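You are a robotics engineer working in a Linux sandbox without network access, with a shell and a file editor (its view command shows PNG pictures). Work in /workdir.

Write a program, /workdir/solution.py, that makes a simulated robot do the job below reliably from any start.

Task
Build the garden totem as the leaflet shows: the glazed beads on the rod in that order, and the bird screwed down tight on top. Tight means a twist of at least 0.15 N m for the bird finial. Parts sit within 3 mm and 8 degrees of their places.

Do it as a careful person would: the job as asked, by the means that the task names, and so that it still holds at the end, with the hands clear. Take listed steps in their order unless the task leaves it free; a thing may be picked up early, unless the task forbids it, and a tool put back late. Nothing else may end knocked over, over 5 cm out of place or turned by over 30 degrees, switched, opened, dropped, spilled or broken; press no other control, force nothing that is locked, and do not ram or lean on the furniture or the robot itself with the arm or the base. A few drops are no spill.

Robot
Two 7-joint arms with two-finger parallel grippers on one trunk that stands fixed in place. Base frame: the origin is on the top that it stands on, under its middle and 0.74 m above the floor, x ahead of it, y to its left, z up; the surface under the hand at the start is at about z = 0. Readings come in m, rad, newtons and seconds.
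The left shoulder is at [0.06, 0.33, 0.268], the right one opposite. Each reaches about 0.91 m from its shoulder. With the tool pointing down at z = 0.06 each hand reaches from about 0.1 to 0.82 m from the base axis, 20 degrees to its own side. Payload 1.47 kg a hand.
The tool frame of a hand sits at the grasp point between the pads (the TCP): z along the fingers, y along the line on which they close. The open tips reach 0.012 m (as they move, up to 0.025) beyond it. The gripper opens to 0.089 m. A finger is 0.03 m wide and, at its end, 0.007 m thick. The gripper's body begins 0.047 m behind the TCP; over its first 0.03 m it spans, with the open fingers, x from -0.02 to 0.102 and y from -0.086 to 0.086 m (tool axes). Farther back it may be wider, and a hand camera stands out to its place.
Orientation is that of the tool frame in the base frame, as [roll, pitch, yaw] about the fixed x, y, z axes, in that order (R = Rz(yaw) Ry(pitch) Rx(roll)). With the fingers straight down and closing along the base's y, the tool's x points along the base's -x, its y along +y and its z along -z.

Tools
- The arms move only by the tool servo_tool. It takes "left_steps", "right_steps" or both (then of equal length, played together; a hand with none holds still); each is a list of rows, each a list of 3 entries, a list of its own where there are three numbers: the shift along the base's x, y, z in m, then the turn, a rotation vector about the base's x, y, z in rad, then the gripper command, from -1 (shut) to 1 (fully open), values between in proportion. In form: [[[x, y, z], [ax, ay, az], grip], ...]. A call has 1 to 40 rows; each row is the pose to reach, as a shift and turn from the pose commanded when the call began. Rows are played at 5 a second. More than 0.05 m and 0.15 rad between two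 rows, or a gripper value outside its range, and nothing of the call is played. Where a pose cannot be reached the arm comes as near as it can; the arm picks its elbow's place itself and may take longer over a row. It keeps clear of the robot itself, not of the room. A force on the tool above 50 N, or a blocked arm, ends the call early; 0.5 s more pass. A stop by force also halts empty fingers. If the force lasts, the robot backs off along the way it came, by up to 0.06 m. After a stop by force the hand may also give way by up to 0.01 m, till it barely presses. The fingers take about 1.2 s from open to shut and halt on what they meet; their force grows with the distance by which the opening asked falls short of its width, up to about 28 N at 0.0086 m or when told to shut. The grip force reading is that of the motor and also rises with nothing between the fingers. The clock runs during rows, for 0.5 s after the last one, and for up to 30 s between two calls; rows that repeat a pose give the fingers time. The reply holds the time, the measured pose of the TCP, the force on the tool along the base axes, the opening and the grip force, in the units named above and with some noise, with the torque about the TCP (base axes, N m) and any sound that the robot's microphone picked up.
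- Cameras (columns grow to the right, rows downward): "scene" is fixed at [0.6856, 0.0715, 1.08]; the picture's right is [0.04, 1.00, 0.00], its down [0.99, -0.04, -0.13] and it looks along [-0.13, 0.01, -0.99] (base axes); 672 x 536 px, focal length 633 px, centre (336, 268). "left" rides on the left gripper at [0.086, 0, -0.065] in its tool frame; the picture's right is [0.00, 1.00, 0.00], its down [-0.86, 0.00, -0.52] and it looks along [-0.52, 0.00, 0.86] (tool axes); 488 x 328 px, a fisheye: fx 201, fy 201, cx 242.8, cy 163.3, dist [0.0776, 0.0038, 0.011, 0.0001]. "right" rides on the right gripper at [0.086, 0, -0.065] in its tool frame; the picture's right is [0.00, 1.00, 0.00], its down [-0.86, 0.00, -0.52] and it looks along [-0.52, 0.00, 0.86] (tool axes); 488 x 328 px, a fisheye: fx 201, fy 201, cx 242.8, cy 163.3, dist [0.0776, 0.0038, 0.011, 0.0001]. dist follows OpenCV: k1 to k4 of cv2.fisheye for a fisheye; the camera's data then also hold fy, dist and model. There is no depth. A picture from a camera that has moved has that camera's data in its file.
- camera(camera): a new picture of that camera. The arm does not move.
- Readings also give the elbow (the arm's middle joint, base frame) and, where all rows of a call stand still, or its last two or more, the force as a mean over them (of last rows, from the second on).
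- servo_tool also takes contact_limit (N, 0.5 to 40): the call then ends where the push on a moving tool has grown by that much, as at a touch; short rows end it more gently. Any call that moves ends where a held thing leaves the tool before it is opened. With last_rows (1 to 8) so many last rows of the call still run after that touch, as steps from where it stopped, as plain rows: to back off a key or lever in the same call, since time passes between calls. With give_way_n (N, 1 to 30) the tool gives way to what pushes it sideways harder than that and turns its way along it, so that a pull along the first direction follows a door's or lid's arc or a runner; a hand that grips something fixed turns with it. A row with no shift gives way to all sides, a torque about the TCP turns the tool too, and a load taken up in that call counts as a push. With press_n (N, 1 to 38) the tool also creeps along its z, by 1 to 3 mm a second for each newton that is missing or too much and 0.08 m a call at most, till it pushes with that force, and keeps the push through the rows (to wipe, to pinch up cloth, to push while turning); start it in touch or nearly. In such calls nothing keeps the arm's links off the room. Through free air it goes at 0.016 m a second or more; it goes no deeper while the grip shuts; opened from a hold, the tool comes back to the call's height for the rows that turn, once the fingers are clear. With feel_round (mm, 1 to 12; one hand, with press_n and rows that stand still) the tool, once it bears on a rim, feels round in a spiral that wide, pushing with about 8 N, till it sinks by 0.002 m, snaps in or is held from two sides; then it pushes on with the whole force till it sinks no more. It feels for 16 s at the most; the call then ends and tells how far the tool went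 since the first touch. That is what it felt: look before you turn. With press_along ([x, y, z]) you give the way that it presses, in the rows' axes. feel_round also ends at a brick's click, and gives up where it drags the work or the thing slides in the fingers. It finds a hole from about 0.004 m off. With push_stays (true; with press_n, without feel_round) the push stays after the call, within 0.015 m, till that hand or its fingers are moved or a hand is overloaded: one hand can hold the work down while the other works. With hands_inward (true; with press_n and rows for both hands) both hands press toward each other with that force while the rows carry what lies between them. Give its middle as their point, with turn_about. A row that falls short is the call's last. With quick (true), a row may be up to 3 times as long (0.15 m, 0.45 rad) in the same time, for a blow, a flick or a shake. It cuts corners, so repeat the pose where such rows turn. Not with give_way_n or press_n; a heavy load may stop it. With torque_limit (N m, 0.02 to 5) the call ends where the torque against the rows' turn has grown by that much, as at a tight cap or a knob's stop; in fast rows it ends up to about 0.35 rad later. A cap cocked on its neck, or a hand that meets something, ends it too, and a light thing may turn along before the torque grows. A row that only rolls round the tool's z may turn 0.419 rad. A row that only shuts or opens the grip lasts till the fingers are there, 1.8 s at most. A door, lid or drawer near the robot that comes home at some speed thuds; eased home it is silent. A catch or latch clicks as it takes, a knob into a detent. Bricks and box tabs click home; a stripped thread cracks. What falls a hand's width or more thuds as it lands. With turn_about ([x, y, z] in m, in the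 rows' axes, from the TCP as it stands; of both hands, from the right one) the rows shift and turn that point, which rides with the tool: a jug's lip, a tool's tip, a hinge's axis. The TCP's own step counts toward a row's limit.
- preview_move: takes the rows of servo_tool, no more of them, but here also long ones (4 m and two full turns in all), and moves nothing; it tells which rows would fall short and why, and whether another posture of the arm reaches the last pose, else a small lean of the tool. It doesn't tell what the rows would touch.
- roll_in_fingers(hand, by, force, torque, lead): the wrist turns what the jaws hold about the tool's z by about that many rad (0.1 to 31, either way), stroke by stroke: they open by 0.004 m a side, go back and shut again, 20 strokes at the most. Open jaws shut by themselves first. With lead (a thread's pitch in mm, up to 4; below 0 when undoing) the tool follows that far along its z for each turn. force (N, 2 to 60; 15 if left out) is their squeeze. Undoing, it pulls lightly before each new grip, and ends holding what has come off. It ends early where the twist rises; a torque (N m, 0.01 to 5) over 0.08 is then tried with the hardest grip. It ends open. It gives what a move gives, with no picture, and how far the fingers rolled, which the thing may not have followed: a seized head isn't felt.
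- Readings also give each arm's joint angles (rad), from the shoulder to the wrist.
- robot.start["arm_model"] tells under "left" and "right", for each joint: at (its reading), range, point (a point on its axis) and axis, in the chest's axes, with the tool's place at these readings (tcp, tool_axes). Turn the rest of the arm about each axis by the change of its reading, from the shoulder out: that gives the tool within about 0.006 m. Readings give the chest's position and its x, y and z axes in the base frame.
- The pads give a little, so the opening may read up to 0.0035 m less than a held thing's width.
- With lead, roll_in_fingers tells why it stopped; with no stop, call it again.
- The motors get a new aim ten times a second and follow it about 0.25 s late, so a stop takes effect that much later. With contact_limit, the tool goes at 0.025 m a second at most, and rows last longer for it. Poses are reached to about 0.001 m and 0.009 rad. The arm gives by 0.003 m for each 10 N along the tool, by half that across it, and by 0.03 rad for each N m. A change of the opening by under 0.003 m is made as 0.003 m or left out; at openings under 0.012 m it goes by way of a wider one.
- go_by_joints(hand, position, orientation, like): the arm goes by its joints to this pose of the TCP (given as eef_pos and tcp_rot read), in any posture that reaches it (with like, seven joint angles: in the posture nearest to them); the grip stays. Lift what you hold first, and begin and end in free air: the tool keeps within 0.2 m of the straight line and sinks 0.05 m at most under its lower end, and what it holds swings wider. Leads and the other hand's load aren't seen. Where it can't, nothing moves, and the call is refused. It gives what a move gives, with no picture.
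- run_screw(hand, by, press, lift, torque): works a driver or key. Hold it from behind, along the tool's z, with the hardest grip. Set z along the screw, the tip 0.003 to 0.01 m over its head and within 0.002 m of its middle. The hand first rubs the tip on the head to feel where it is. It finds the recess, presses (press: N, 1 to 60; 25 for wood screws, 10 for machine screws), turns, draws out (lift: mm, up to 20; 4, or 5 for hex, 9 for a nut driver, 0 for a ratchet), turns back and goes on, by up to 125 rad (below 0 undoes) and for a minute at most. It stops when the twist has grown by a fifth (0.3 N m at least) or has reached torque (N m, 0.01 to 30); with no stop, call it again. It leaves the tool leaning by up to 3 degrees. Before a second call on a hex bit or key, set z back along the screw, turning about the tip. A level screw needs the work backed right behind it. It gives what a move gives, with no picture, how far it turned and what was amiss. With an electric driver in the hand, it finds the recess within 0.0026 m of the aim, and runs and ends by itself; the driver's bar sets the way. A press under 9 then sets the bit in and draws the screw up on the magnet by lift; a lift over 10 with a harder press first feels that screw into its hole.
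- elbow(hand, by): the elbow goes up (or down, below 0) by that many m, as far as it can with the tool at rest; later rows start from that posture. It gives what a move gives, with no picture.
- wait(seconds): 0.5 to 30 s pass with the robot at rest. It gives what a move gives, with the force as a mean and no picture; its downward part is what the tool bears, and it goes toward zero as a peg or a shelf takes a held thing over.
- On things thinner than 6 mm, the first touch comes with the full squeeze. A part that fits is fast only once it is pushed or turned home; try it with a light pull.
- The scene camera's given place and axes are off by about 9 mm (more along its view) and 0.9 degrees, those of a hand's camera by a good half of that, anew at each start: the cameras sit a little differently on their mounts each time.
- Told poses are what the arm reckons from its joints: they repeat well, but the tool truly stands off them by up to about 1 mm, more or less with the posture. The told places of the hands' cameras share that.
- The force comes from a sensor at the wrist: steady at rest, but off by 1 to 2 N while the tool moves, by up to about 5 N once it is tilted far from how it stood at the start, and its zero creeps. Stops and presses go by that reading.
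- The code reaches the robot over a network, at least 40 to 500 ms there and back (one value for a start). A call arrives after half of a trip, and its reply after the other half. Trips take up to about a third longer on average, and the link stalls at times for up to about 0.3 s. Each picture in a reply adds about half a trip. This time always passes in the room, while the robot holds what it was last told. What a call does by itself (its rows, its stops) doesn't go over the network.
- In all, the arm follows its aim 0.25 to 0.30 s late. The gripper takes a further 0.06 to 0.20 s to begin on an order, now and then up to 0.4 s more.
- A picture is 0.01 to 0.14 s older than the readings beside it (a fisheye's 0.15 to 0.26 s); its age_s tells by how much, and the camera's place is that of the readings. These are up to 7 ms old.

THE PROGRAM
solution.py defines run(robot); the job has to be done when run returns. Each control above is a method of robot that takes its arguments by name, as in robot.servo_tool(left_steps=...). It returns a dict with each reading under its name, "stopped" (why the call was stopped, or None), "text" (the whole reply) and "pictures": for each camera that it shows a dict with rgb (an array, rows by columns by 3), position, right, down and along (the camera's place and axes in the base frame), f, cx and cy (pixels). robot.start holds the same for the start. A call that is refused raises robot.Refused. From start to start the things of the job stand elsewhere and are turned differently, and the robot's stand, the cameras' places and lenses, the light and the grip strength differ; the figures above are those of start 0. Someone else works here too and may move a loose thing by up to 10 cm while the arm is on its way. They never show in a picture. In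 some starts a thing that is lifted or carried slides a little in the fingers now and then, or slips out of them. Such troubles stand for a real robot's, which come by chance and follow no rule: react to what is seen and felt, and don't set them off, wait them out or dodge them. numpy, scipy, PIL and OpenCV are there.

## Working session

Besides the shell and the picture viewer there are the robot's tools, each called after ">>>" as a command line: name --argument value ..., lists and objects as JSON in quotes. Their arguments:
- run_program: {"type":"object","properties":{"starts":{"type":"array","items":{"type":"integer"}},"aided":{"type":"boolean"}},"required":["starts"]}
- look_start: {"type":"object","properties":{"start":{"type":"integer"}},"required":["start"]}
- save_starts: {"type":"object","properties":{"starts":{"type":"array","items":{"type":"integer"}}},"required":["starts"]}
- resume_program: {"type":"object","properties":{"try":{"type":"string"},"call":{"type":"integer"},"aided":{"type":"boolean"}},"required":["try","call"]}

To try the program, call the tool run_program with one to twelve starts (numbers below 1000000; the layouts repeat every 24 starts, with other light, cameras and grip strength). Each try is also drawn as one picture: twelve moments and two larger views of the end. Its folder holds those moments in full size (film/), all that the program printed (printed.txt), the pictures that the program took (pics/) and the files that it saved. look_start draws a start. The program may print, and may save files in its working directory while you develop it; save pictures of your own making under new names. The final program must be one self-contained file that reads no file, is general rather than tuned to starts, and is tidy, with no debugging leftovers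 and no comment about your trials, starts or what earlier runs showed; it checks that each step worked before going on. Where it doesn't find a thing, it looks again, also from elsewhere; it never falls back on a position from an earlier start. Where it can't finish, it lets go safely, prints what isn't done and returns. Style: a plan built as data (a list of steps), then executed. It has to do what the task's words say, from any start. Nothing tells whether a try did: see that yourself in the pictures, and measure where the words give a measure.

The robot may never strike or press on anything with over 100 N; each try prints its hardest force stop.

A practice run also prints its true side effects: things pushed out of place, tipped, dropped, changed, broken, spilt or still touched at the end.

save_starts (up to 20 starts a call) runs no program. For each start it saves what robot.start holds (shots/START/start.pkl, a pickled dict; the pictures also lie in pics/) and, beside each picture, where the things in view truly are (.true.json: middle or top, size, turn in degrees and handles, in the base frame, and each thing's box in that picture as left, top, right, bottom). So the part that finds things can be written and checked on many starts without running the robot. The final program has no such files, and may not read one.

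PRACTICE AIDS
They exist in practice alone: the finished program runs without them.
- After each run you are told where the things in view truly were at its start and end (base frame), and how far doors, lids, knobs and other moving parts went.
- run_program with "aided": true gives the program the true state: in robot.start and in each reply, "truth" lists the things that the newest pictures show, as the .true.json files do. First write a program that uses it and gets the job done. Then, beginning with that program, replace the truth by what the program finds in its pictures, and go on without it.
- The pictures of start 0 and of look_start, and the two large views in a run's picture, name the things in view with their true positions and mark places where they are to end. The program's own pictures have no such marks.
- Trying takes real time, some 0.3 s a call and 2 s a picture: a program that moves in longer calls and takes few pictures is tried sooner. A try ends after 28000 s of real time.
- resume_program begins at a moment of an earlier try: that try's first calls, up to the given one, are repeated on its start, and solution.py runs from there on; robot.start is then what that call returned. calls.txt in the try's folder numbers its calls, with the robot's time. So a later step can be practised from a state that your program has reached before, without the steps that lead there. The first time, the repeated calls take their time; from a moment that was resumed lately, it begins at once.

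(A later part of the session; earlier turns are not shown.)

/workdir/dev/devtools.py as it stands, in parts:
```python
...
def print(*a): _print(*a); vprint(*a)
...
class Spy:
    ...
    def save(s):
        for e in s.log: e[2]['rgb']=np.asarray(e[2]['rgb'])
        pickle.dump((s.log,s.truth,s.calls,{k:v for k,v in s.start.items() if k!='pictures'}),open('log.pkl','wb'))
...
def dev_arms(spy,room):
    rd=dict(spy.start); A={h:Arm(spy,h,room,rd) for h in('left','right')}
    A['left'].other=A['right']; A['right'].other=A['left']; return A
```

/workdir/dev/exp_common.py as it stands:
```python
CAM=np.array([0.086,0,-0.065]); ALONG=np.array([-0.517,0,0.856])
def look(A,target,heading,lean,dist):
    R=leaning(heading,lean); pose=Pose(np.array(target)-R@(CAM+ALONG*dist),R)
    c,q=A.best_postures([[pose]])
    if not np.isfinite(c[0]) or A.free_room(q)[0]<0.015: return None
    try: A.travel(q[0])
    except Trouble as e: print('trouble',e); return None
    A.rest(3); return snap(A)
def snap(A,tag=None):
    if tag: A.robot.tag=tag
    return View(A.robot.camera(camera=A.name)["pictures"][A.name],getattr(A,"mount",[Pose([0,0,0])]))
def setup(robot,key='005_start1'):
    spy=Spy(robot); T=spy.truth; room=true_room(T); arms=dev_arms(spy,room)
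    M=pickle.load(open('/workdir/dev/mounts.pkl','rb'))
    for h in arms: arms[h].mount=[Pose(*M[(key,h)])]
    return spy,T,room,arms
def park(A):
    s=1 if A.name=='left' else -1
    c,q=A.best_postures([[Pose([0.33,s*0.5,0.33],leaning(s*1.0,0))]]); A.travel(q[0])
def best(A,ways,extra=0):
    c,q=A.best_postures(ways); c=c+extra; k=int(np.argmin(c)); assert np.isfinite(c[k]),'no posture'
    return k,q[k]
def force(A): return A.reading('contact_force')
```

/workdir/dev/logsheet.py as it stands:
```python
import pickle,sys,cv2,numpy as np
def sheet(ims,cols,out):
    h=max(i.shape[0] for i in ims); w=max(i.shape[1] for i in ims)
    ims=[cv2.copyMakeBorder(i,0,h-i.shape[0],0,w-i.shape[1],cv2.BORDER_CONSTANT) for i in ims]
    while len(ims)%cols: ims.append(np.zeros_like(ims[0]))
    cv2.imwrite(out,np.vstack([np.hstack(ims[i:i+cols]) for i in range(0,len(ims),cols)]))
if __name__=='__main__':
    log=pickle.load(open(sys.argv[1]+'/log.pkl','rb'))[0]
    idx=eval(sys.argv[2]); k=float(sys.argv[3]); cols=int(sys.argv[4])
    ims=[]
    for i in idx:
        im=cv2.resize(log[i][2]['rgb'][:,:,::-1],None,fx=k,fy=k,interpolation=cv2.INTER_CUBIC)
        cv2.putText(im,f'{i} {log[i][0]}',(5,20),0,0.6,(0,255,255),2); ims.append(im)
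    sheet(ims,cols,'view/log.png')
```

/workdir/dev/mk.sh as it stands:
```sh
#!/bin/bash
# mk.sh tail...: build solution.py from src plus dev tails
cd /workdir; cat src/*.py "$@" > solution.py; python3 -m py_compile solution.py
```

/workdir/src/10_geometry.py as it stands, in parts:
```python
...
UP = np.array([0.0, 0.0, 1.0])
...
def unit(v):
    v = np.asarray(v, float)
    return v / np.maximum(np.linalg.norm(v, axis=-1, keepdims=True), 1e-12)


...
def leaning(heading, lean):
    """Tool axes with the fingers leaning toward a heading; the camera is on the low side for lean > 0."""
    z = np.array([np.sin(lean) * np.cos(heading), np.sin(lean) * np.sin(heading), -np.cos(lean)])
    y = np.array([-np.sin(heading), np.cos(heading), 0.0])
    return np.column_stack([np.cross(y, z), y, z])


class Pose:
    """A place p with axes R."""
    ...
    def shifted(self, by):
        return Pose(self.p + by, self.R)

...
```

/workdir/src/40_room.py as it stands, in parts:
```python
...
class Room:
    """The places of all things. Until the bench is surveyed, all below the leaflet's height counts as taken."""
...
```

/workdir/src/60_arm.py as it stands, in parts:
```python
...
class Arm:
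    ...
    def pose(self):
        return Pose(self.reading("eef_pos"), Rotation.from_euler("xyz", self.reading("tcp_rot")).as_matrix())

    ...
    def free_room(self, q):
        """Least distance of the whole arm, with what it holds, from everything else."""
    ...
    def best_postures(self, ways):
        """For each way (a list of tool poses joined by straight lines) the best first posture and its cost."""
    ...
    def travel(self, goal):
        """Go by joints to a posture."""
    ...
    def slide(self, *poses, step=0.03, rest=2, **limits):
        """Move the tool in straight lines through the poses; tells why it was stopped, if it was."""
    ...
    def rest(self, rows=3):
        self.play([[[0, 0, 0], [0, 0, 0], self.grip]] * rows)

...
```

>>> run_program --starts '[0,3,8,13,14,18,20,26]' --aided true

```text
start 0: the program ran to its end; ended at 32 s after 25 calls; force stops 0; side effects: none; picture: runs/011_start0/film.png
truly, at the start (base frame, m): ribbed drum bead middle [0.613, 0.242, 0.026], turned -73.0 degrees; disc bead middle [0.532, -0.253, 0.02], turned -142.0 degrees; ball bead middle [0.28, -0.08, 0.023], turned -84.0 degrees; fluted bead middle [0.492, 0.288, 0.021], turned 75.0 degrees; cone bead middle [0.61, 0.093, 0.024], turned -113.0 degrees; barrel bead middle [0.404, -0.075, 0.025], turned 92.0 degrees; bird finial middle [0.391, 0.366, 0.015], turned 44.0 degrees; lozenge bead middle [0.385, -0.205, 0.029], turned 90.0 degrees; totem foot middle [0.435, 0.04, 0.12], turned 90.0 degrees; totem ware board middle [0.455, 0.04, 0.006], turned 90.0 degrees
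truly, at the end (base frame, m): ribbed drum bead middle [0.613, 0.242, 0.026], turned -73.0 degrees; disc bead middle [0.532, -0.253, 0.02], turned -142.0 degrees; ball bead middle [0.28, -0.08, 0.023], turned -84.0 degrees; fluted bead middle [0.492, 0.288, 0.021], turned 75.0 degrees; cone bead middle [0.61, 0.093, 0.024], turned -113.0 degrees; barrel bead middle [0.404, -0.075, 0.025], turned 92.0 degrees; bird finial middle [0.391, 0.366, 0.015], turned 44.0 degrees
ok

start 3: the program crashed; ended at 9 s after 3 calls; force stops 1, the hardest at 89 N; side effects: none; picture: runs/011_start3/film.png
truly, at the start (base frame, m): ribbed drum bead middle [0.426, 0.362, 0.026], turned -92.0 degrees; disc bead middle [0.842, 0.341, 0.02], turned 107.0 degrees; ball bead middle [0.62, 0.07, 0.032], turned -81.0 degrees; fluted bead middle [0.574, 0.351, 0.019], turned -117.0 degrees; cone bead middle [0.437, 0.146, 0.029], turned 162.0 degrees; barrel bead middle [0.684, 0.223, 0.025], turned -160.0 degrees; bird finial middle [0.319, 0.201, 0.026], turned -130.0 degrees; garden totem leaflet middle [0.591, -0.125, 0.133], turned -177.0 degrees; totem foot middle [0.56, 0.185, 0.12], turned -180.0 degrees; totem ware board middle [0.56, 0.205, 0.006], turned -180.0 degrees
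truly, at the end (base frame, m): ribbed drum bead middle [0.426, 0.362, 0.026], turned -92.0 degrees; disc bead middle [0.842, 0.341, 0.02], turned 107.0 degrees; ball bead middle [0.62, 0.07, 0.032], turned -81.0 degrees; fluted bead middle [0.574, 0.351, 0.019], turned -117.0 degrees; cone bead middle [0.437, 0.146, 0.029], turned 162.0 degrees; barrel bead middle [0.684, 0.223, 0.025], turned -160.0 degrees; bird finial middle [0.319, 0.201, 0.026], turned -130.0 degrees
Traceback (most recent call last):
  File "solution.py", line 791, in run
    c,q=A.best_postures([[Pose([0.30,s*0.52,0.36],leaning(s*1.4,0))]]); A.travel(q[0]); A.home=A.q
                                                                        ~~~~~~~~^^^^^^
  File "solution.py", line 677, in travel
    raise Trouble(f"the arm was stopped on its way: {reply['stopped']}")
<run_path>.Trouble: the arm was stopped on its way: stopped (right hand): the force on the tool passed its limit at 89 N (the readings are from after the stop); the commanded pose is now the measured one

start 8: the program crashed; ended at 9 s after 3 calls; force stops 1, the hardest at 50 N; side effects: none; picture: runs/011_start8/film.png
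truly, at the start (base frame, m): ribbed drum bead middle [0.773, -0.218, 0.025], turned -167.0 degrees; disc bead middle [0.324, -0.341, 0.02], turned -168.0 degrees; ball bead middle [0.544, -0.317, 0.032], turned 135.0 degrees; fluted bead middle [0.688, -0.32, 0.021], turned 135.0 degrees; cone bead middle [0.645, -0.14, 0.029], turned -168.0 degrees; barrel bead middle [0.183, -0.309, 0.025], turned 83.0 degrees; bird finial middle [0.761, -0.136, 0.02], turned -32.0 degrees; garden totem leaflet middle [0.46, 0.124, 0.133], turned -2.0 degrees; totem foot middle [0.44, -0.185, 0.12], turned 0.0 degrees; totem ware board middle [0.44, -0.205, 0.006], turned 0.0 degrees; lozenge bead middle [0.195, -0.135, 0.029], turned 0.0 degrees
truly, at the end (base frame, m): ribbed drum bead middle [0.773, -0.218, 0.025], turned -167.0 degrees; disc bead middle [0.324, -0.341, 0.02], turned -168.0 degrees; ball bead middle [0.544, -0.317, 0.032], turned 135.0 degrees; fluted bead middle [0.688, -0.32, 0.021], turned 135.0 degrees; cone bead middle [0.645, -0.14, 0.029], turned -168.0 degrees; barrel bead middle [0.183, -0.309, 0.025], turned 83.0 degrees; bird finial middle [0.761, -0.136, 0.02], turned -32.0 degrees; garden totem leaflet middle [0.46, 0.124, 0.133], turned -2.0 degrees
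Traceback (most recent call last):
  File "solution.py", line 791, in run
    c,q=A.best_postures([[Pose([0.30,s*0.52,0.36],leaning(s*1.4,0))]]); A.travel(q[0]); A.home=A.q
                                                                        ~~~~~~~~^^^^^^
  File "solution.py", line 677, in travel
    raise Trouble(f"the arm was stopped on its way: {reply['stopped']}")
<run_path>.Trouble: the arm was stopped on its way: stopped (left hand): the force on the tool passed its limit at 50 N (the readings are from after the stop); the commanded pose is now the measured one

start 13: the program crashed; ended at 10 s after 4 calls; force stops 1, the hardest at 50 N; side effects: none; picture: runs/011_start13/film.png
truly, at the start (base frame, m): ribbed drum bead middle [0.113, 0.133, 0.019], turned -38.0 degrees; disc bead middle [0.78, 0.327, 0.017], turned -56.0 degrees; ball bead middle [0.618, 0.295, 0.032], turned -165.0 degrees; fluted bead middle [0.525, 0.341, 0.021], turned -141.0 degrees; cone bead middle [0.229, 0.15, 0.029], turned 73.0 degrees; barrel bead middle [0.5, 0.037, 0.017], turned 169.0 degrees; bird finial middle [0.397, 0.356, 0.021], turned -40.0 degrees; garden totem leaflet middle [0.448, -0.123, 0.133], turned 175.0 degrees; totem foot middle [0.46, 0.185, 0.12], turned -180.0 degrees; lozenge bead middle [0.705, 0.135, 0.029], turned -180.0 degrees; totem ware board middle [0.46, 0.205, 0.006], turned -180.0 degrees
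truly, at the end (base frame, m): ribbed drum bead middle [0.113, 0.133, 0.019], turned -38.0 degrees; disc bead middle [0.78, 0.327, 0.017], turned -56.0 degrees; ball bead middle [0.618, 0.295, 0.032], turned -165.0 degrees; fluted bead middle [0.525, 0.341, 0.021], turned -141.0 degrees; cone bead middle [0.229, 0.15, 0.029], turned 73.0 degrees; barrel bead middle [0.5, 0.037, 0.017], turned 169.0 degrees; bird finial middle [0.397, 0.356, 0.021], turned -40.0 degrees; garden totem leaflet middle [0.448, -0.123, 0.133], turned 175.0 degrees
Traceback (most recent call last):
  File "solution.py", line 791, in run
    c,q=A.best_postures([[Pose([0.30,s*0.52,0.36],leaning(s*1.4,0))]]); A.travel(q[0]); A.home=A.q
                                                                        ~~~~~~~~^^^^^^
  File "solution.py", line 677, in travel
    raise Trouble(f"the arm was stopped on its way: {reply['stopped']}")
<run_path>.Trouble: the arm was stopped on its way: stopped (right hand): the force on the tool passed its limit at 50 N (the readings are from after the stop); the commanded pose is now the measured one

start 14: the program crashed; ended at 9 s after 3 calls; force stops 1, the hardest at 50 N; side effects: none; picture: runs/011_start14/film.png
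truly, at the start (base frame, m): ribbed drum bead middle [0.647, -0.091, 0.031], turned 69.0 degrees; disc bead middle [0.17, -0.274, 0.02], turned 173.0 degrees; ball bead middle [0.448, -0.322, 0.032], turned -158.0 degrees; fluted bead middle [0.701, -0.355, 0.017], turned 78.0 degrees; cone bead middle [0.539, -0.363, 0.023], turned 156.0 degrees; barrel bead middle [0.372, -0.327, 0.025], turned -132.0 degrees; bird finial middle [0.767, -0.118, 0.017], turned -75.0 degrees; garden totem leaflet middle [0.433, 0.126, 0.133], turned -6.0 degrees; totem foot middle [0.44, -0.185, 0.12], turned 0.0 degrees; lozenge bead middle [0.195, -0.135, 0.029], turned 0.0 degrees; totem ware board middle [0.44, -0.205, 0.006], turned 0.0 degrees
truly, at the end (base frame, m): ribbed drum bead middle [0.647, -0.091, 0.031], turned 69.0 degrees; disc bead middle [0.17, -0.274, 0.02], turned 173.0 degrees; ball bead middle [0.448, -0.322, 0.032], turned -158.0 degrees; fluted bead middle [0.701, -0.355, 0.017], turned 78.0 degrees; cone bead middle [0.539, -0.363, 0.023], turned 156.0 degrees; barrel bead middle [0.372, -0.327, 0.025], turned -132.0 degrees; bird finial middle [0.767, -0.118, 0.017], turned -75.0 degrees; garden totem leaflet middle [0.433, 0.126, 0.133], turned -6.0 degrees
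Traceback (most recent call last):
  File "solution.py", line 791, in run
    c,q=A.best_postures([[Pose([0.30,s*0.52,0.36],leaning(s*1.4,0))]]); A.travel(q[0]); A.home=A.q
                                                                        ~~~~~~~~^^^^^^
  File "solution.py", line 677, in travel
    raise Trouble(f"the arm was stopped on its way: {reply['stopped']}")
<run_path>.Trouble: the arm was stopped on its way: stopped (left hand): the force on the tool passed its limit at 50 N (the readings are from after the stop); the commanded pose is now the measured one

start 18: the program ran to its end; ended at 31 s after 24 calls; force stops 0; side effects: none; picture: runs/011_start18/film.png
truly, at the start (base frame, m): ribbed drum bead middle [0.337, 0.246, 0.031], turned -60.0 degrees; disc bead middle [0.545, -0.197, 0.02], turned 10.0 degrees; ball bead middle [0.316, -0.076, 0.032], turned 145.0 degrees; fluted bead middle [0.591, 0.205, 0.021], turned -45.0 degrees; cone bead middle [0.576, 0.118, 0.029], turned 50.0 degrees; barrel bead middle [0.565, -0.075, 0.025], turned -145.0 degrees; bird finial middle [0.292, 0.378, 0.015], turned 153.0 degrees; lozenge bead middle [0.385, -0.155, 0.029], turned 90.0 degrees; totem foot middle [0.435, 0.09, 0.12], turned 90.0 degrees; totem ware board middle [0.455, 0.09, 0.006], turned 90.0 degrees; garden totem leaflet middle [0.159, 0.038, 0.133], turned 89.0 degrees
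truly, at the end (base frame, m): ribbed drum bead middle [0.337, 0.246, 0.031], turned -60.0 degrees; disc bead middle [0.545, -0.197, 0.02], turned 10.0 degrees; ball bead middle [0.316, -0.076, 0.032], turned 145.0 degrees; fluted bead middle [0.591, 0.205, 0.021], turned -45.0 degrees; cone bead middle [0.576, 0.118, 0.029], turned 50.0 degrees; barrel bead middle [0.565, -0.075, 0.025], turned -145.0 degrees; bird finial middle [0.292, 0.378, 0.015], turned 153.0 degrees
ok

start 20: the program crashed; ended at 10 s after 4 calls; force stops 1, the hardest at 50 N; side effects: none; picture: runs/011_start20/film.png
truly, at the start (base frame, m): ribbed drum bead middle [0.297, 0.184, 0.031], turned 29.0 degrees; disc bead middle [0.833, 0.293, 0.016], turned -27.0 degrees; ball bead middle [0.675, 0.162, 0.032], turned -95.0 degrees; fluted bead middle [0.268, 0.379, 0.021], turned -66.0 degrees; cone bead middle [0.462, 0.421, 0.022], turned 178.0 degrees; barrel bead middle [0.648, 0.361, 0.025], turned 77.0 degrees; bird finial middle [0.183, 0.13, 0.015], turned 147.0 degrees; garden totem leaflet middle [0.449, -0.058, 0.133], turned -179.0 degrees; totem foot middle [0.51, 0.235, 0.12], turned -180.0 degrees; totem ware board middle [0.51, 0.255, 0.006], turned -180.0 degrees; lozenge bead middle [0.755, 0.185, 0.029], turned -180.0 degrees
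truly, at the end (base frame, m): ribbed drum bead middle [0.297, 0.184, 0.031], turned 29.0 degrees; disc bead middle [0.833, 0.293, 0.016], turned -27.0 degrees; ball bead middle [0.675, 0.162, 0.032], turned -95.0 degrees; fluted bead middle [0.268, 0.379, 0.021], turned -66.0 degrees; cone bead middle [0.462, 0.421, 0.022], turned 178.0 degrees; barrel bead middle [0.648, 0.361, 0.025], turned 77.0 degrees; bird finial middle [0.183, 0.13, 0.015], turned 147.0 degrees; garden totem leaflet middle [0.449, -0.058, 0.133], turned -179.0 degrees
Traceback (most recent call last):
  File "solution.py", line 791, in run
    c,q=A.best_postures([[Pose([0.30,s*0.52,0.36],leaning(s*1.4,0))]]); A.travel(q[0]); A.home=A.q
                                                                        ~~~~~~~~^^^^^^
  File "solution.py", line 677, in travel
    raise Trouble(f"the arm was stopped on its way: {reply['stopped']}")
<run_path>.Trouble: the arm was stopped on its way: stopped (right hand): the force on the tool passed its limit at 50 N (the readings are from after the stop); the commanded pose is now the measured one

start 26: the program crashed; ended at 9 s after 3 calls; force stops 1, the hardest at 50 N; side effects: none; picture: runs/011_start26/film.png
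truly, at the start (base frame, m): ribbed drum bead middle [0.485, 0.332, 0.031], turned 82.0 degrees; disc bead middle [0.67, 0.359, 0.016], turned 79.0 degrees; ball bead middle [0.719, 0.247, 0.032], turned 160.0 degrees; fluted bead middle [0.372, 0.22, 0.021], turned -106.0 degrees; cone bead middle [0.572, 0.316, 0.029], turned 148.0 degrees; barrel bead middle [0.895, 0.284, 0.013], turned -115.0 degrees; bird finial middle [0.212, 0.172, 0.014], turned 12.0 degrees; garden totem leaflet middle [0.567, -0.101, 0.133], turned -171.0 degrees; totem foot middle [0.56, 0.185, 0.12], turned 180.0 degrees; totem ware board middle [0.56, 0.205, 0.006], turned 180.0 degrees
truly, at the end (base frame, m): ribbed drum bead middle [0.485, 0.332, 0.031], turned 82.0 degrees; disc bead middle [0.67, 0.359, 0.016], turned 79.0 degrees; ball bead middle [0.719, 0.247, 0.032], turned 160.0 degrees; fluted bead middle [0.372, 0.22, 0.021], turned -106.0 degrees; cone bead middle [0.572, 0.316, 0.029], turned 148.0 degrees; barrel bead middle [0.895, 0.284, 0.013], turned -115.0 degrees; bird finial middle [0.212, 0.172, 0.014], turned 12.0 degrees
Traceback (most recent call last):
  File "solution.py", line 791, in run
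    c,q=A.best_postures([[Pose([0.30,s*0.52,0.36],leaning(s*1.4,0))]]); A.travel(q[0]); A.home=A.q
                                                                        ~~~~~~~~^^^^^^
  File "solution.py", line 677, in travel
    raise Trouble(f"the arm was stopped on its way: {reply['stopped']}")
<run_path>.Trouble: the arm was stopped on its way: stopped (right hand): the force on the tool passed its limit at 50 N (the readings are from after the stop); the commanded pose is now the measured one
```

```bash
cd /workdir && for s in 3 8 13 14 20 26; do cut -c1-330 runs/011_start$s/log.txt | tail -2; done; ls runs/011_start3/film; python3 - <<'EOF'
import cv2,glob,sys
sys.path.insert(0,'dev')
from logsheet import sheet
ims=[]
for s in(3,8,13,20):
    f=sorted(glob.glob(f'runs/011_start{s}/film/*')); ims.append(cv2.imread(f[-1]))
    print(f[-1],ims[-1].shape)
sheet(ims,2,'view/log.png')
EOF
```

```text
   [2] go_by l t=7.5 p=[0.3001, 0.5202, 0.3601] F=[0.2, -0.3, 0.1] T=[0.04, 0.04, 0.0] gap=0.0888 g=0.0 [ 0.38 -0.81 -0.64  2.15 -0.45  1.68 -1.89] dq=0.01 
   [3] go_by r t=9.1 p=[0.4096, -0.4026, 0.3909] F=[1.0, 0.9, -0.4] T=[-0.1, 0.11, -0.01] gap=0.0888 g=0.0 [ 0.22 -0.44 -0.26  1.99 -0.2   1.54 -2.22] dq=0.23 stops so far: 1, the hardest at 89 N | stopped (right hand): the force on the tool passed its limit at 89 N (the readings are from after the stop); the commanded pose is n
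   [2] go_by r t=7.5 p=[0.3001, -0.5203, 0.3595] F=[-0.3, 0.3, -0.1] T=[-0.05, -0.04, 0.0] gap=0.0887 g=0.1 [ 0.38 -0.82 -0.64  2.16 -0.46  1.68 -1.88] dq=0.00 
   [3] go_by l t=9.2 p=[0.3778, 0.3975, 0.3777] F=[1.5, -9.7, -2.4] T=[0.69, 0.14, -0.21] gap=0.0887 g=0.0 [ 0.27 -0.55 -0.32  2.09 -0.19  1.57 -2.15] dq=0.23 stops so far: 1, the hardest at 50 N | stopped (left hand): the force on the tool passed its limit at 50 N (the readings are from after the stop); the commanded pose is no
   [3] go_by l t=8.2 p=[0.3005, 0.5199, 0.3595] F=[-0.1, -0.1, -0.2] T=[0.01, -0.01, 0.01] gap=0.0888 g=0.1 [ 0.39 -0.82 -0.64  2.15 -0.46  1.68 -1.88] dq=0.01 
   [4] go_by r t=10.0 p=[0.4396, -0.4059, 0.4071] F=[0.1, -0.4, 0.4] T=[0.07, 0.03, 0.0] gap=0.0888 g=0.0 [ 0.1  -0.31 -0.16  1.85 -0.2   1.58 -2.24] dq=0.34 the right forearm leant on something, up to 13 N | stops so far: 1, the hardest at 50 N | stopped (right hand): the force on the tool passed its limit at 50 N (the readings
   [2] go_by r t=7.3 p=[0.2998, -0.5201, 0.3599] F=[0.2, 0.3, 0.1] T=[-0.05, 0.03, 0.0] gap=0.0888 g=0.1 [ 0.38 -0.82 -0.64  2.15 -0.45  1.68 -1.89] dq=0.00 
   [3] go_by l t=8.8 p=[0.3929, 0.3998, 0.3822] F=[0.8, -9.8, -3.8] T=[0.68, 0.17, -0.17] gap=0.0888 g=0.1 [ 0.21 -0.5  -0.27  2.05 -0.18  1.55 -2.21] dq=0.20 stops so far: 1, the hardest at 50 N | stopped (left hand): the force on the tool passed its limit at 50 N (the readings are from after the stop); the commanded pose is no
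   [3] go_by l t=8.4 p=[0.3001, 0.5205, 0.3603] F=[0.0, 0.3, 0.4] T=[-0.05, -0.01, -0.01] gap=0.0887 g=0.0 [ 0.37 -0.81 -0.64  2.15 -0.45  1.68 -1.9 ] dq=0.01 
   [4] go_by r t=10.1 p=[0.4167, -0.3421, 0.3925] F=[0.3, 0.2, 0.1] T=[-0.02, 0.04, -0.01] gap=0.0887 g=0.0 [ 0.22 -0.41 -0.1   1.98 -0.21  1.56 -2.19] dq=0.37 the right forearm leant on something, up to 96 N | hardest press of base, trunk or arm so far: 94 N | stops so far: 1, the hardest at 50 N | stopped (right hand): the for
   [2] go_by l t=7.3 p=[0.3003, 0.5202, 0.36] F=[0.1, -0.1, 0.0] T=[0.01, 0.01, 0.0] gap=0.0889 g=0.0 [ 0.39 -0.82 -0.65  2.15 -0.45  1.69 -1.88] dq=0.01 
   [3] go_by r t=9.2 p=[0.4054, -0.4007, 0.3886] F=[3.5, 6.6, -1.1] T=[-0.5, 0.32, 0.27] gap=0.0889 g=0.1 [ 0.28 -0.46 -0.32  2.   -0.21  1.56 -2.15] dq=0.24 stops so far: 1, the hardest at 50 N | stopped (right hand): the force on the tool passed its limit at 50 N (the readings are from after the stop); the commanded pose is no
00_0s.png
01_0s.png
02_0s.png
03_7s.png
04_7s.png
05_7s.png
06_7s.png
07_7s.png
08_7s.png
09_9s.png
10_9s.png
11_9s.png
runs/011_start3/film/11_9s.png (400, 640, 3)
runs/011_start8/film/11_9s.png (400, 640, 3)
runs/011_start13/film/11_10s.png (400, 640, 3)
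runs/011_start20/film/11_10s.png (400, 640, 3)
```

View /workdir/runs/011_start3/film.png

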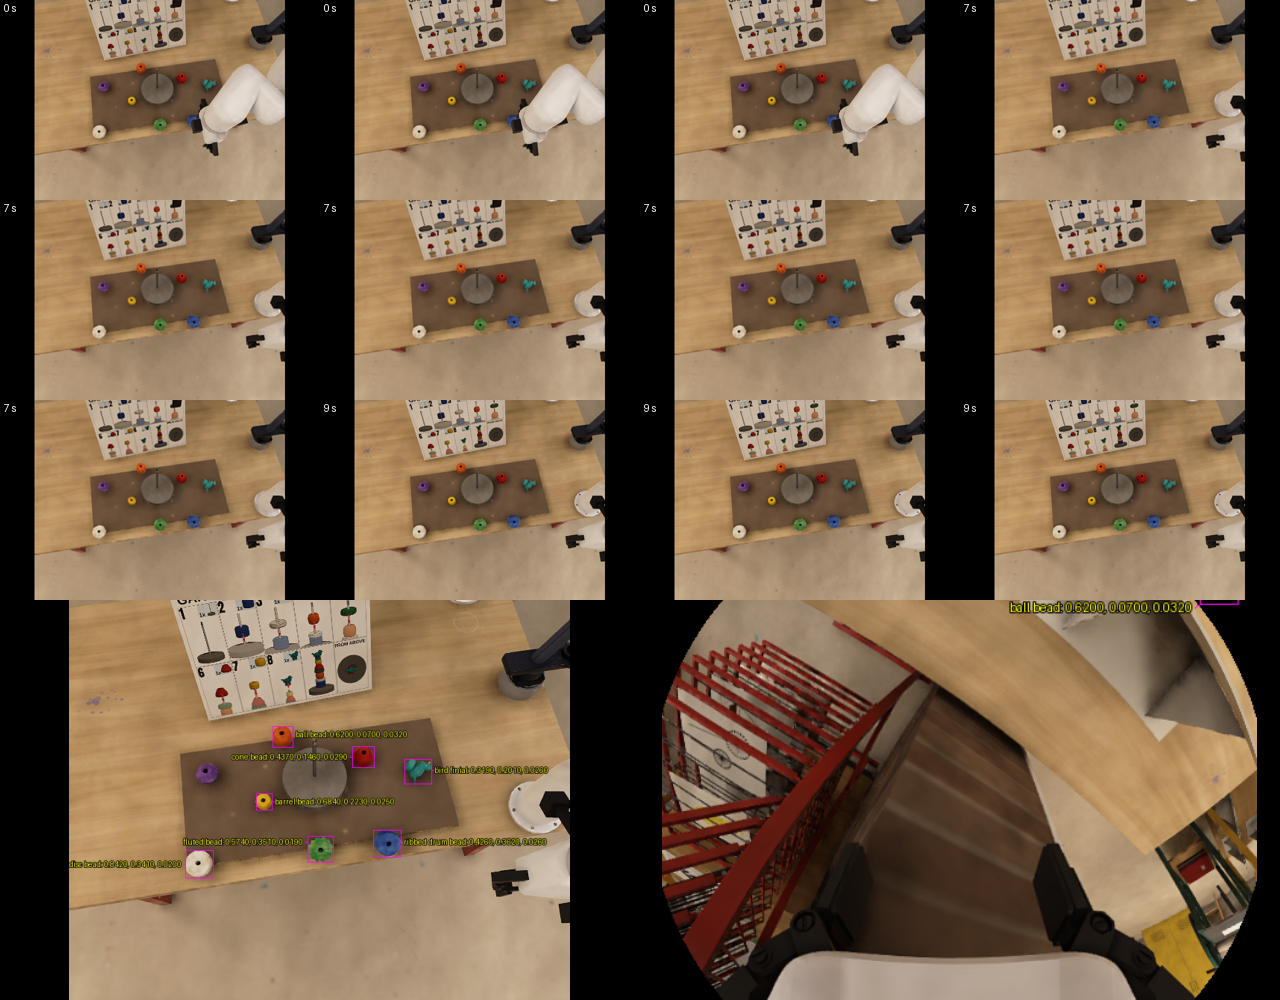

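```bash
cd /workdir
python3 - <<'EOF'
import cv2,glob,sys
sys.path.insert(0,'dev')
from logsheet import sheet
ims=[]
for s in(8,13,14,20,26,18):
    im=cv2.imread(f'runs/011_start{s}/film.png'); ims.append(cv2.resize(im[600:],None,fx=.65,fy=.65))
sheet(ims,2,'view/log.png')
import pickle,numpy as np
for s in(0,3,8,13,20):
    S=pickle.load(open(f'shots/{s}/start.pkl','rb')); print(s,S['left_elbow'],S['right_elbow'],S['right_joint angles'])
EOF
cat > dev/exp_around.py <<'EOF'
def run(robot):
    spy=Spy(robot); room=Room(); arms=dev_arms(spy,room)
    try:
        for A in arms.values():
            A.mount=[Pose([0,0,0])]
            if A.pose.p[2]<.35: A.slide(A.pose.shifted(UP*(.36-A.pose.p[2])),step=.04,rest=1)
        spy.tag='around'
        for h,A in sorted(arms.items(),key=lambda a:-abs(a[1].pose.p[1])):
            s=1 if h=='left' else -1; home=A.pose
            A.slide(Pose([.40,s*.22,.38],A.pose.R),step=.04)
        for h,A in arms.items():
            s=1 if h=='left' else -1; q0=A.q
            for p,hd in(([.42,s*.22,.40],s*1.5),([.55,s*.18,.40],s*1.5),([.42,s*.18,.42],s*2.6),([.5,s*.18,.42],s*.4)):
                c,q=A.best_postures([[Pose(p,leaning(hd,.55))]])
                if np.isfinite(c[0]): A.travel(q[0]); A.rest(1); snap(A)
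            A.travel(q0)
    finally: spy.save()
EOF
dev/mk.sh dev/devtools.py dev/exp_common.py dev/exp_around.py
```

```text
0 [0.0679, 0.519, 0.498] [0.061, -0.524, 0.4938] [1.354, -0.803, -0.941, 2.108, -0.621, 1.58, -2.553]
3 [0.063, 0.258, 0.557] [0.1161, -0.2919, 0.5581] [0.483, 0.052, 0.143, 1.628, -0.007, 1.461, -2.515]
8 [0.0391, 0.3461, 0.565] [0.093, -0.3199, 0.564] [-0.944, -0.099, 0.677, 1.932, 0.065, 1.288, 2.854]
13 [0.0278, 0.263, 0.5561] [0.1921, -0.2561, 0.5251] [0.405, 0.36, 0.311, 1.456, -0.112, 1.34, -2.421]
20 [0.0458, 0.2418, 0.5522] [0.1411, -0.2721, 0.5491] [0.525, 0.166, 0.194, 1.674, -0.033, 1.306, -2.419]
```

View /workdir/view/log.png

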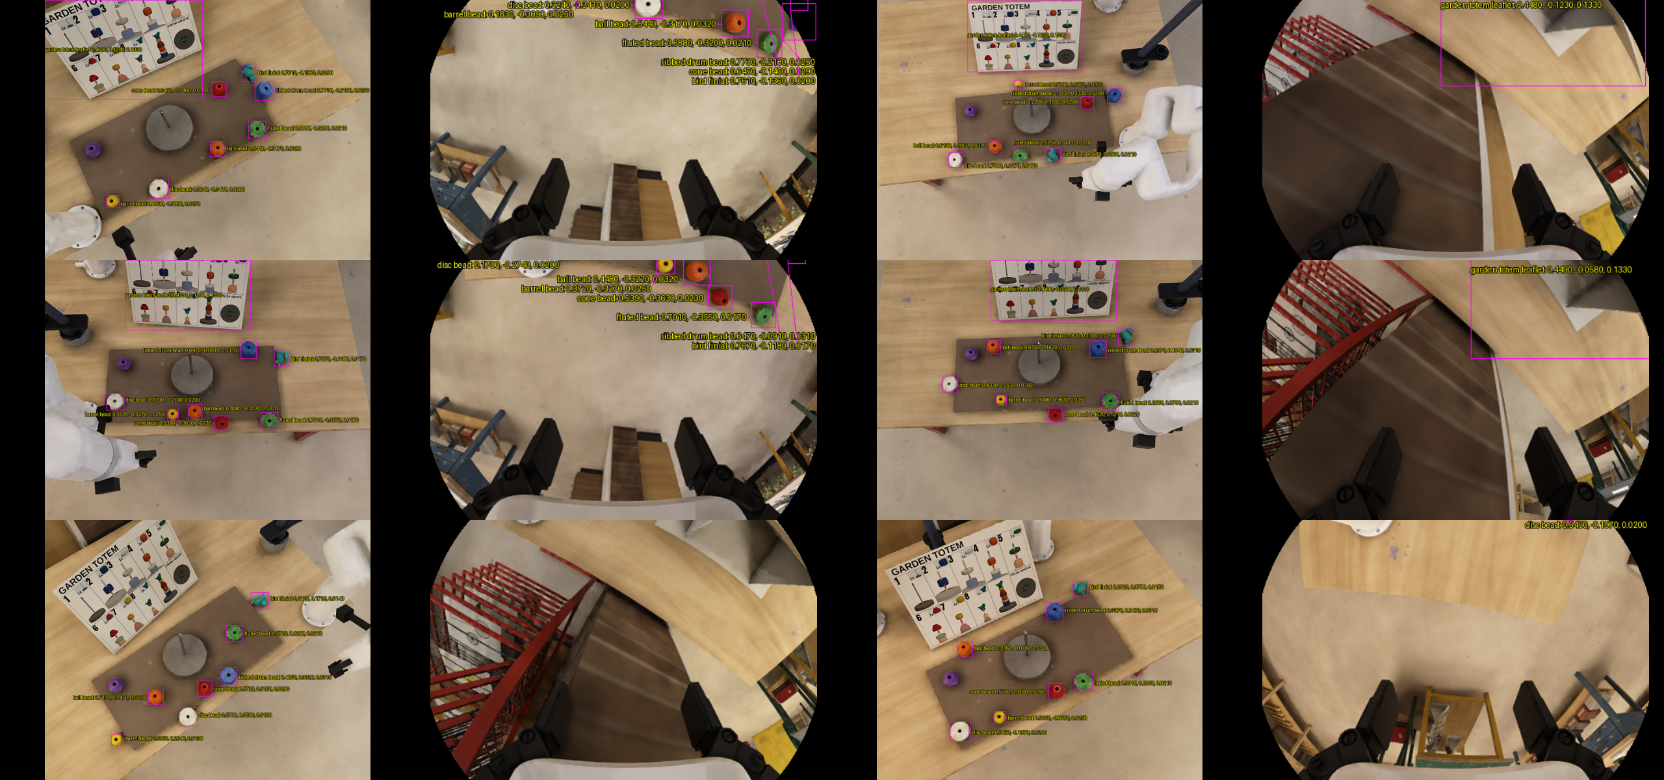

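```bash
cd /workdir && cat > dev/exp_around.py <<'EOF'
def run(robot):
    spy=Spy(robot); room=Room(); arms=dev_arms(spy,room); T=spy.truth
    b=np.array(T['board']['centre']); back=unit((np.array(T['foot']['centre'])-b)*[1,1,0])
    old=Room.things_gap
    Room.things_gap=lambda s,p,skip=None: np.minimum(old(s,p,skip),np.where(np.linalg.norm(np.abs(p[...,:2])-[.06,.33],axis=-1)<.1,.3,.64-(p-b)@back))
    try:
        for A in arms.values():
            A.mount=[Pose([0,0,0])]
            if A.pose.p[2]<.35: A.slide(A.pose.shifted(UP*(.36-A.pose.p[2])),step=.04,rest=1)
        spy.tag='around'; hb=np.arctan2(back[1],back[0])
        A=arms['left' if back[1]<.5 else 'right']; s=1 if A.name=='left' else -1; O=A.other
        c,q=O.best_postures([[Pose([x,-s*y,.38],leaning(hd,0))] for x in(.35,.45) for y in(.26,.3) for hd in(-s*1.,s*1.,0)]); c[O.free_room(q)<.02]=np.inf; O.travel(q[np.argmin(c)])
        for p in([.35,s*.12,.42],[.6,s*.12,.42],[.45,s*.3,.55]):
            for hd in(hb-.8,hb,hb+.8,hb+np.pi):
                c,q=A.best_postures([[Pose(p,leaning(hd,ln))] for ln in(.6,.4,.2)]); c=c+[0,1,2]; c[A.free_room(q)<.02]=np.inf
                if np.isfinite(c.min()):
                    try: A.travel(q[np.argmin(c)]); A.rest(1); snap(A)
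                    except Trouble as e: print(e)
    finally: spy.save()
EOF
dev/mk.sh dev/devtools.py dev/exp_common.py dev/exp_around.py
```

```text
(no output)
```

>>> run_program --starts '[20,8,18]' --aided true

```text
start 20: the program ran to its end; ended at 45 s after 36 calls; force stops 0; side effects: none; picture: runs/012_start20/film.png
truly, at the start (base frame, m): ribbed drum bead middle [0.297, 0.184, 0.031], turned 29.0 degrees; disc bead middle [0.833, 0.293, 0.016], turned -27.0 degrees; ball bead middle [0.675, 0.162, 0.032], turned -95.0 degrees; fluted bead middle [0.268, 0.379, 0.021], turned -66.0 degrees; cone bead middle [0.462, 0.421, 0.022], turned 178.0 degrees; barrel bead middle [0.648, 0.361, 0.025], turned 77.0 degrees; bird finial middle [0.183, 0.13, 0.015], turned 147.0 degrees; garden totem leaflet middle [0.449, -0.058, 0.133], turned -179.0 degrees; totem foot middle [0.51, 0.235, 0.12], turned -180.0 degrees; totem ware board middle [0.51, 0.255, 0.006], turned -180.0 degrees; lozenge bead middle [0.755, 0.185, 0.029], turned -180.0 degrees
truly, at the end (base frame, m): ribbed drum bead middle [0.297, 0.184, 0.031], turned 29.0 degrees; disc bead middle [0.833, 0.293, 0.016], turned -27.0 degrees; ball bead middle [0.675, 0.162, 0.032], turned -95.0 degrees; fluted bead middle [0.268, 0.379, 0.021], turned -66.0 degrees; cone bead middle [0.462, 0.421, 0.022], turned 178.0 degrees; barrel bead middle [0.648, 0.361, 0.025], turned 77.0 degrees; bird finial middle [0.183, 0.13, 0.015], turned 147.0 degrees; garden totem leaflet middle [0.449, -0.058, 0.133], turned -179.0 degrees

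start 8: the program ran to its end; ended at 42 s after 33 calls; force stops 0; side effects: none; picture: runs/012_start8/film.png
truly, at the start (base frame, m): ribbed drum bead middle [0.773, -0.218, 0.025], turned -167.0 degrees; disc bead middle [0.324, -0.341, 0.02], turned -168.0 degrees; ball bead middle [0.544, -0.317, 0.032], turned 135.0 degrees; fluted bead middle [0.688, -0.32, 0.021], turned 135.0 degrees; cone bead middle [0.645, -0.14, 0.029], turned -168.0 degrees; barrel bead middle [0.183, -0.309, 0.025], turned 83.0 degrees; bird finial middle [0.761, -0.136, 0.02], turned -32.0 degrees; garden totem leaflet middle [0.46, 0.124, 0.133], turned -2.0 degrees; totem foot middle [0.44, -0.185, 0.12], turned 0.0 degrees; totem ware board middle [0.44, -0.205, 0.006], turned 0.0 degrees; lozenge bead middle [0.195, -0.135, 0.029], turned 0.0 degrees
truly, at the end (base frame, m): ribbed drum bead middle [0.773, -0.218, 0.025], turned -167.0 degrees; disc bead middle [0.324, -0.341, 0.02], turned -168.0 degrees; ball bead middle [0.544, -0.317, 0.032], turned 135.0 degrees; fluted bead middle [0.688, -0.32, 0.021], turned 135.0 degrees; cone bead middle [0.645, -0.14, 0.029], turned -168.0 degrees; barrel bead middle [0.183, -0.309, 0.025], turned 83.0 degrees; bird finial middle [0.761, -0.136, 0.02], turned -32.0 degrees; garden totem leaflet middle [0.46, 0.124, 0.133], turned -2.0 degrees

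start 18: the program ran to its end; ended at 35 s after 26 calls; force stops 0; side effects: none; picture: runs/012_start18/film.png
truly, at the start (base frame, m): ribbed drum bead middle [0.337, 0.246, 0.031], turned -60.0 degrees; disc bead middle [0.545, -0.197, 0.02], turned 10.0 degrees; ball bead middle [0.316, -0.076, 0.032], turned 145.0 degrees; fluted bead middle [0.591, 0.205, 0.021], turned -45.0 degrees; cone bead middle [0.576, 0.118, 0.029], turned 50.0 degrees; barrel bead middle [0.565, -0.075, 0.025], turned -145.0 degrees; bird finial middle [0.292, 0.378, 0.015], turned 153.0 degrees; lozenge bead middle [0.385, -0.155, 0.029], turned 90.0 degrees; totem foot middle [0.435, 0.09, 0.12], turned 90.0 degrees; totem ware board middle [0.455, 0.09, 0.006], turned 90.0 degrees; garden totem leaflet middle [0.159, 0.038, 0.133], turned 89.0 degrees
truly, at the end (base frame, m): ribbed drum bead middle [0.337, 0.246, 0.031], turned -60.0 degrees; disc bead middle [0.545, -0.197, 0.02], turned 10.0 degrees; ball bead middle [0.316, -0.076, 0.032], turned 145.0 degrees; fluted bead middle [0.591, 0.205, 0.021], turned -45.0 degrees; cone bead middle [0.576, 0.118, 0.029], turned 50.0 degrees; barrel bead middle [0.565, -0.075, 0.025], turned -145.0 degrees; bird finial middle [0.292, 0.378, 0.015], turned 153.0 degrees; lozenge bead middle [0.385, -0.155, 0.029], turned 90.0 degrees
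```

```bash
cd /workdir && python3 - <<'EOF'
import cv2,glob,sys,pickle,numpy as np
sys.path.insert(0,'dev')
from logsheet import sheet
ims=[]
for s,idx in((20,[3,4,5,7,8,9]),(8,[3,4,5,7,8,9]),(18,[3,4,5,6])):
    log=pickle.load(open(f'runs/012_start{s}/log.pkl','rb'))[0]
    for i in idx:
        im=log[i][2]['rgb'][:,:,::-1].copy(); cv2.putText(im,f'{s}:{i}',(5,20),0,.6,(0,255,255),2); ims.append(im); print(s,i,np.round(log[i][2]['position'],2),np.round(log[i][2]['along'],2))
sheet(ims,4,'view/log.png')
EOF
```

```text
20 3 [0.43 0.19 0.43] [-0.65 -0.63 -0.42]
20 4 [0.35 0.23 0.42] [-0.   -0.91 -0.41]
20 5 [0.27 0.19 0.42] [ 0.65 -0.64 -0.41]
20 7 [0.6  0.23 0.42] [-0.   -0.91 -0.42]
20 8 [0.52 0.19 0.42] [ 0.65 -0.64 -0.41]
20 9 [0.52 0.37 0.6 ] [-0.49 -0.47 -0.74]
8 3 [ 0.27 -0.19  0.42] [ 0.66  0.63 -0.41]
8 4 [ 0.35 -0.23  0.42] [ 0.    0.91 -0.41]
8 5 [ 0.43 -0.19  0.42] [-0.65  0.63 -0.42]
8 7 [ 0.52 -0.19  0.42] [ 0.65  0.63 -0.42]
8 8 [ 0.6  -0.23  0.42] [ 0.    0.91 -0.42]
8 9 [ 0.37 -0.38  0.55] [ 0.65  0.63 -0.42]
18 3 [0.42 0.04 0.42] [-0.63  0.65 -0.41]
18 4 [0.46 0.12 0.42] [-0.91 -0.   -0.42]
18 5 [0.42 0.2  0.43] [-0.63 -0.65 -0.42]
18 6 [0.24 0.12 0.42] [ 0.91  0.   -0.41]
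```

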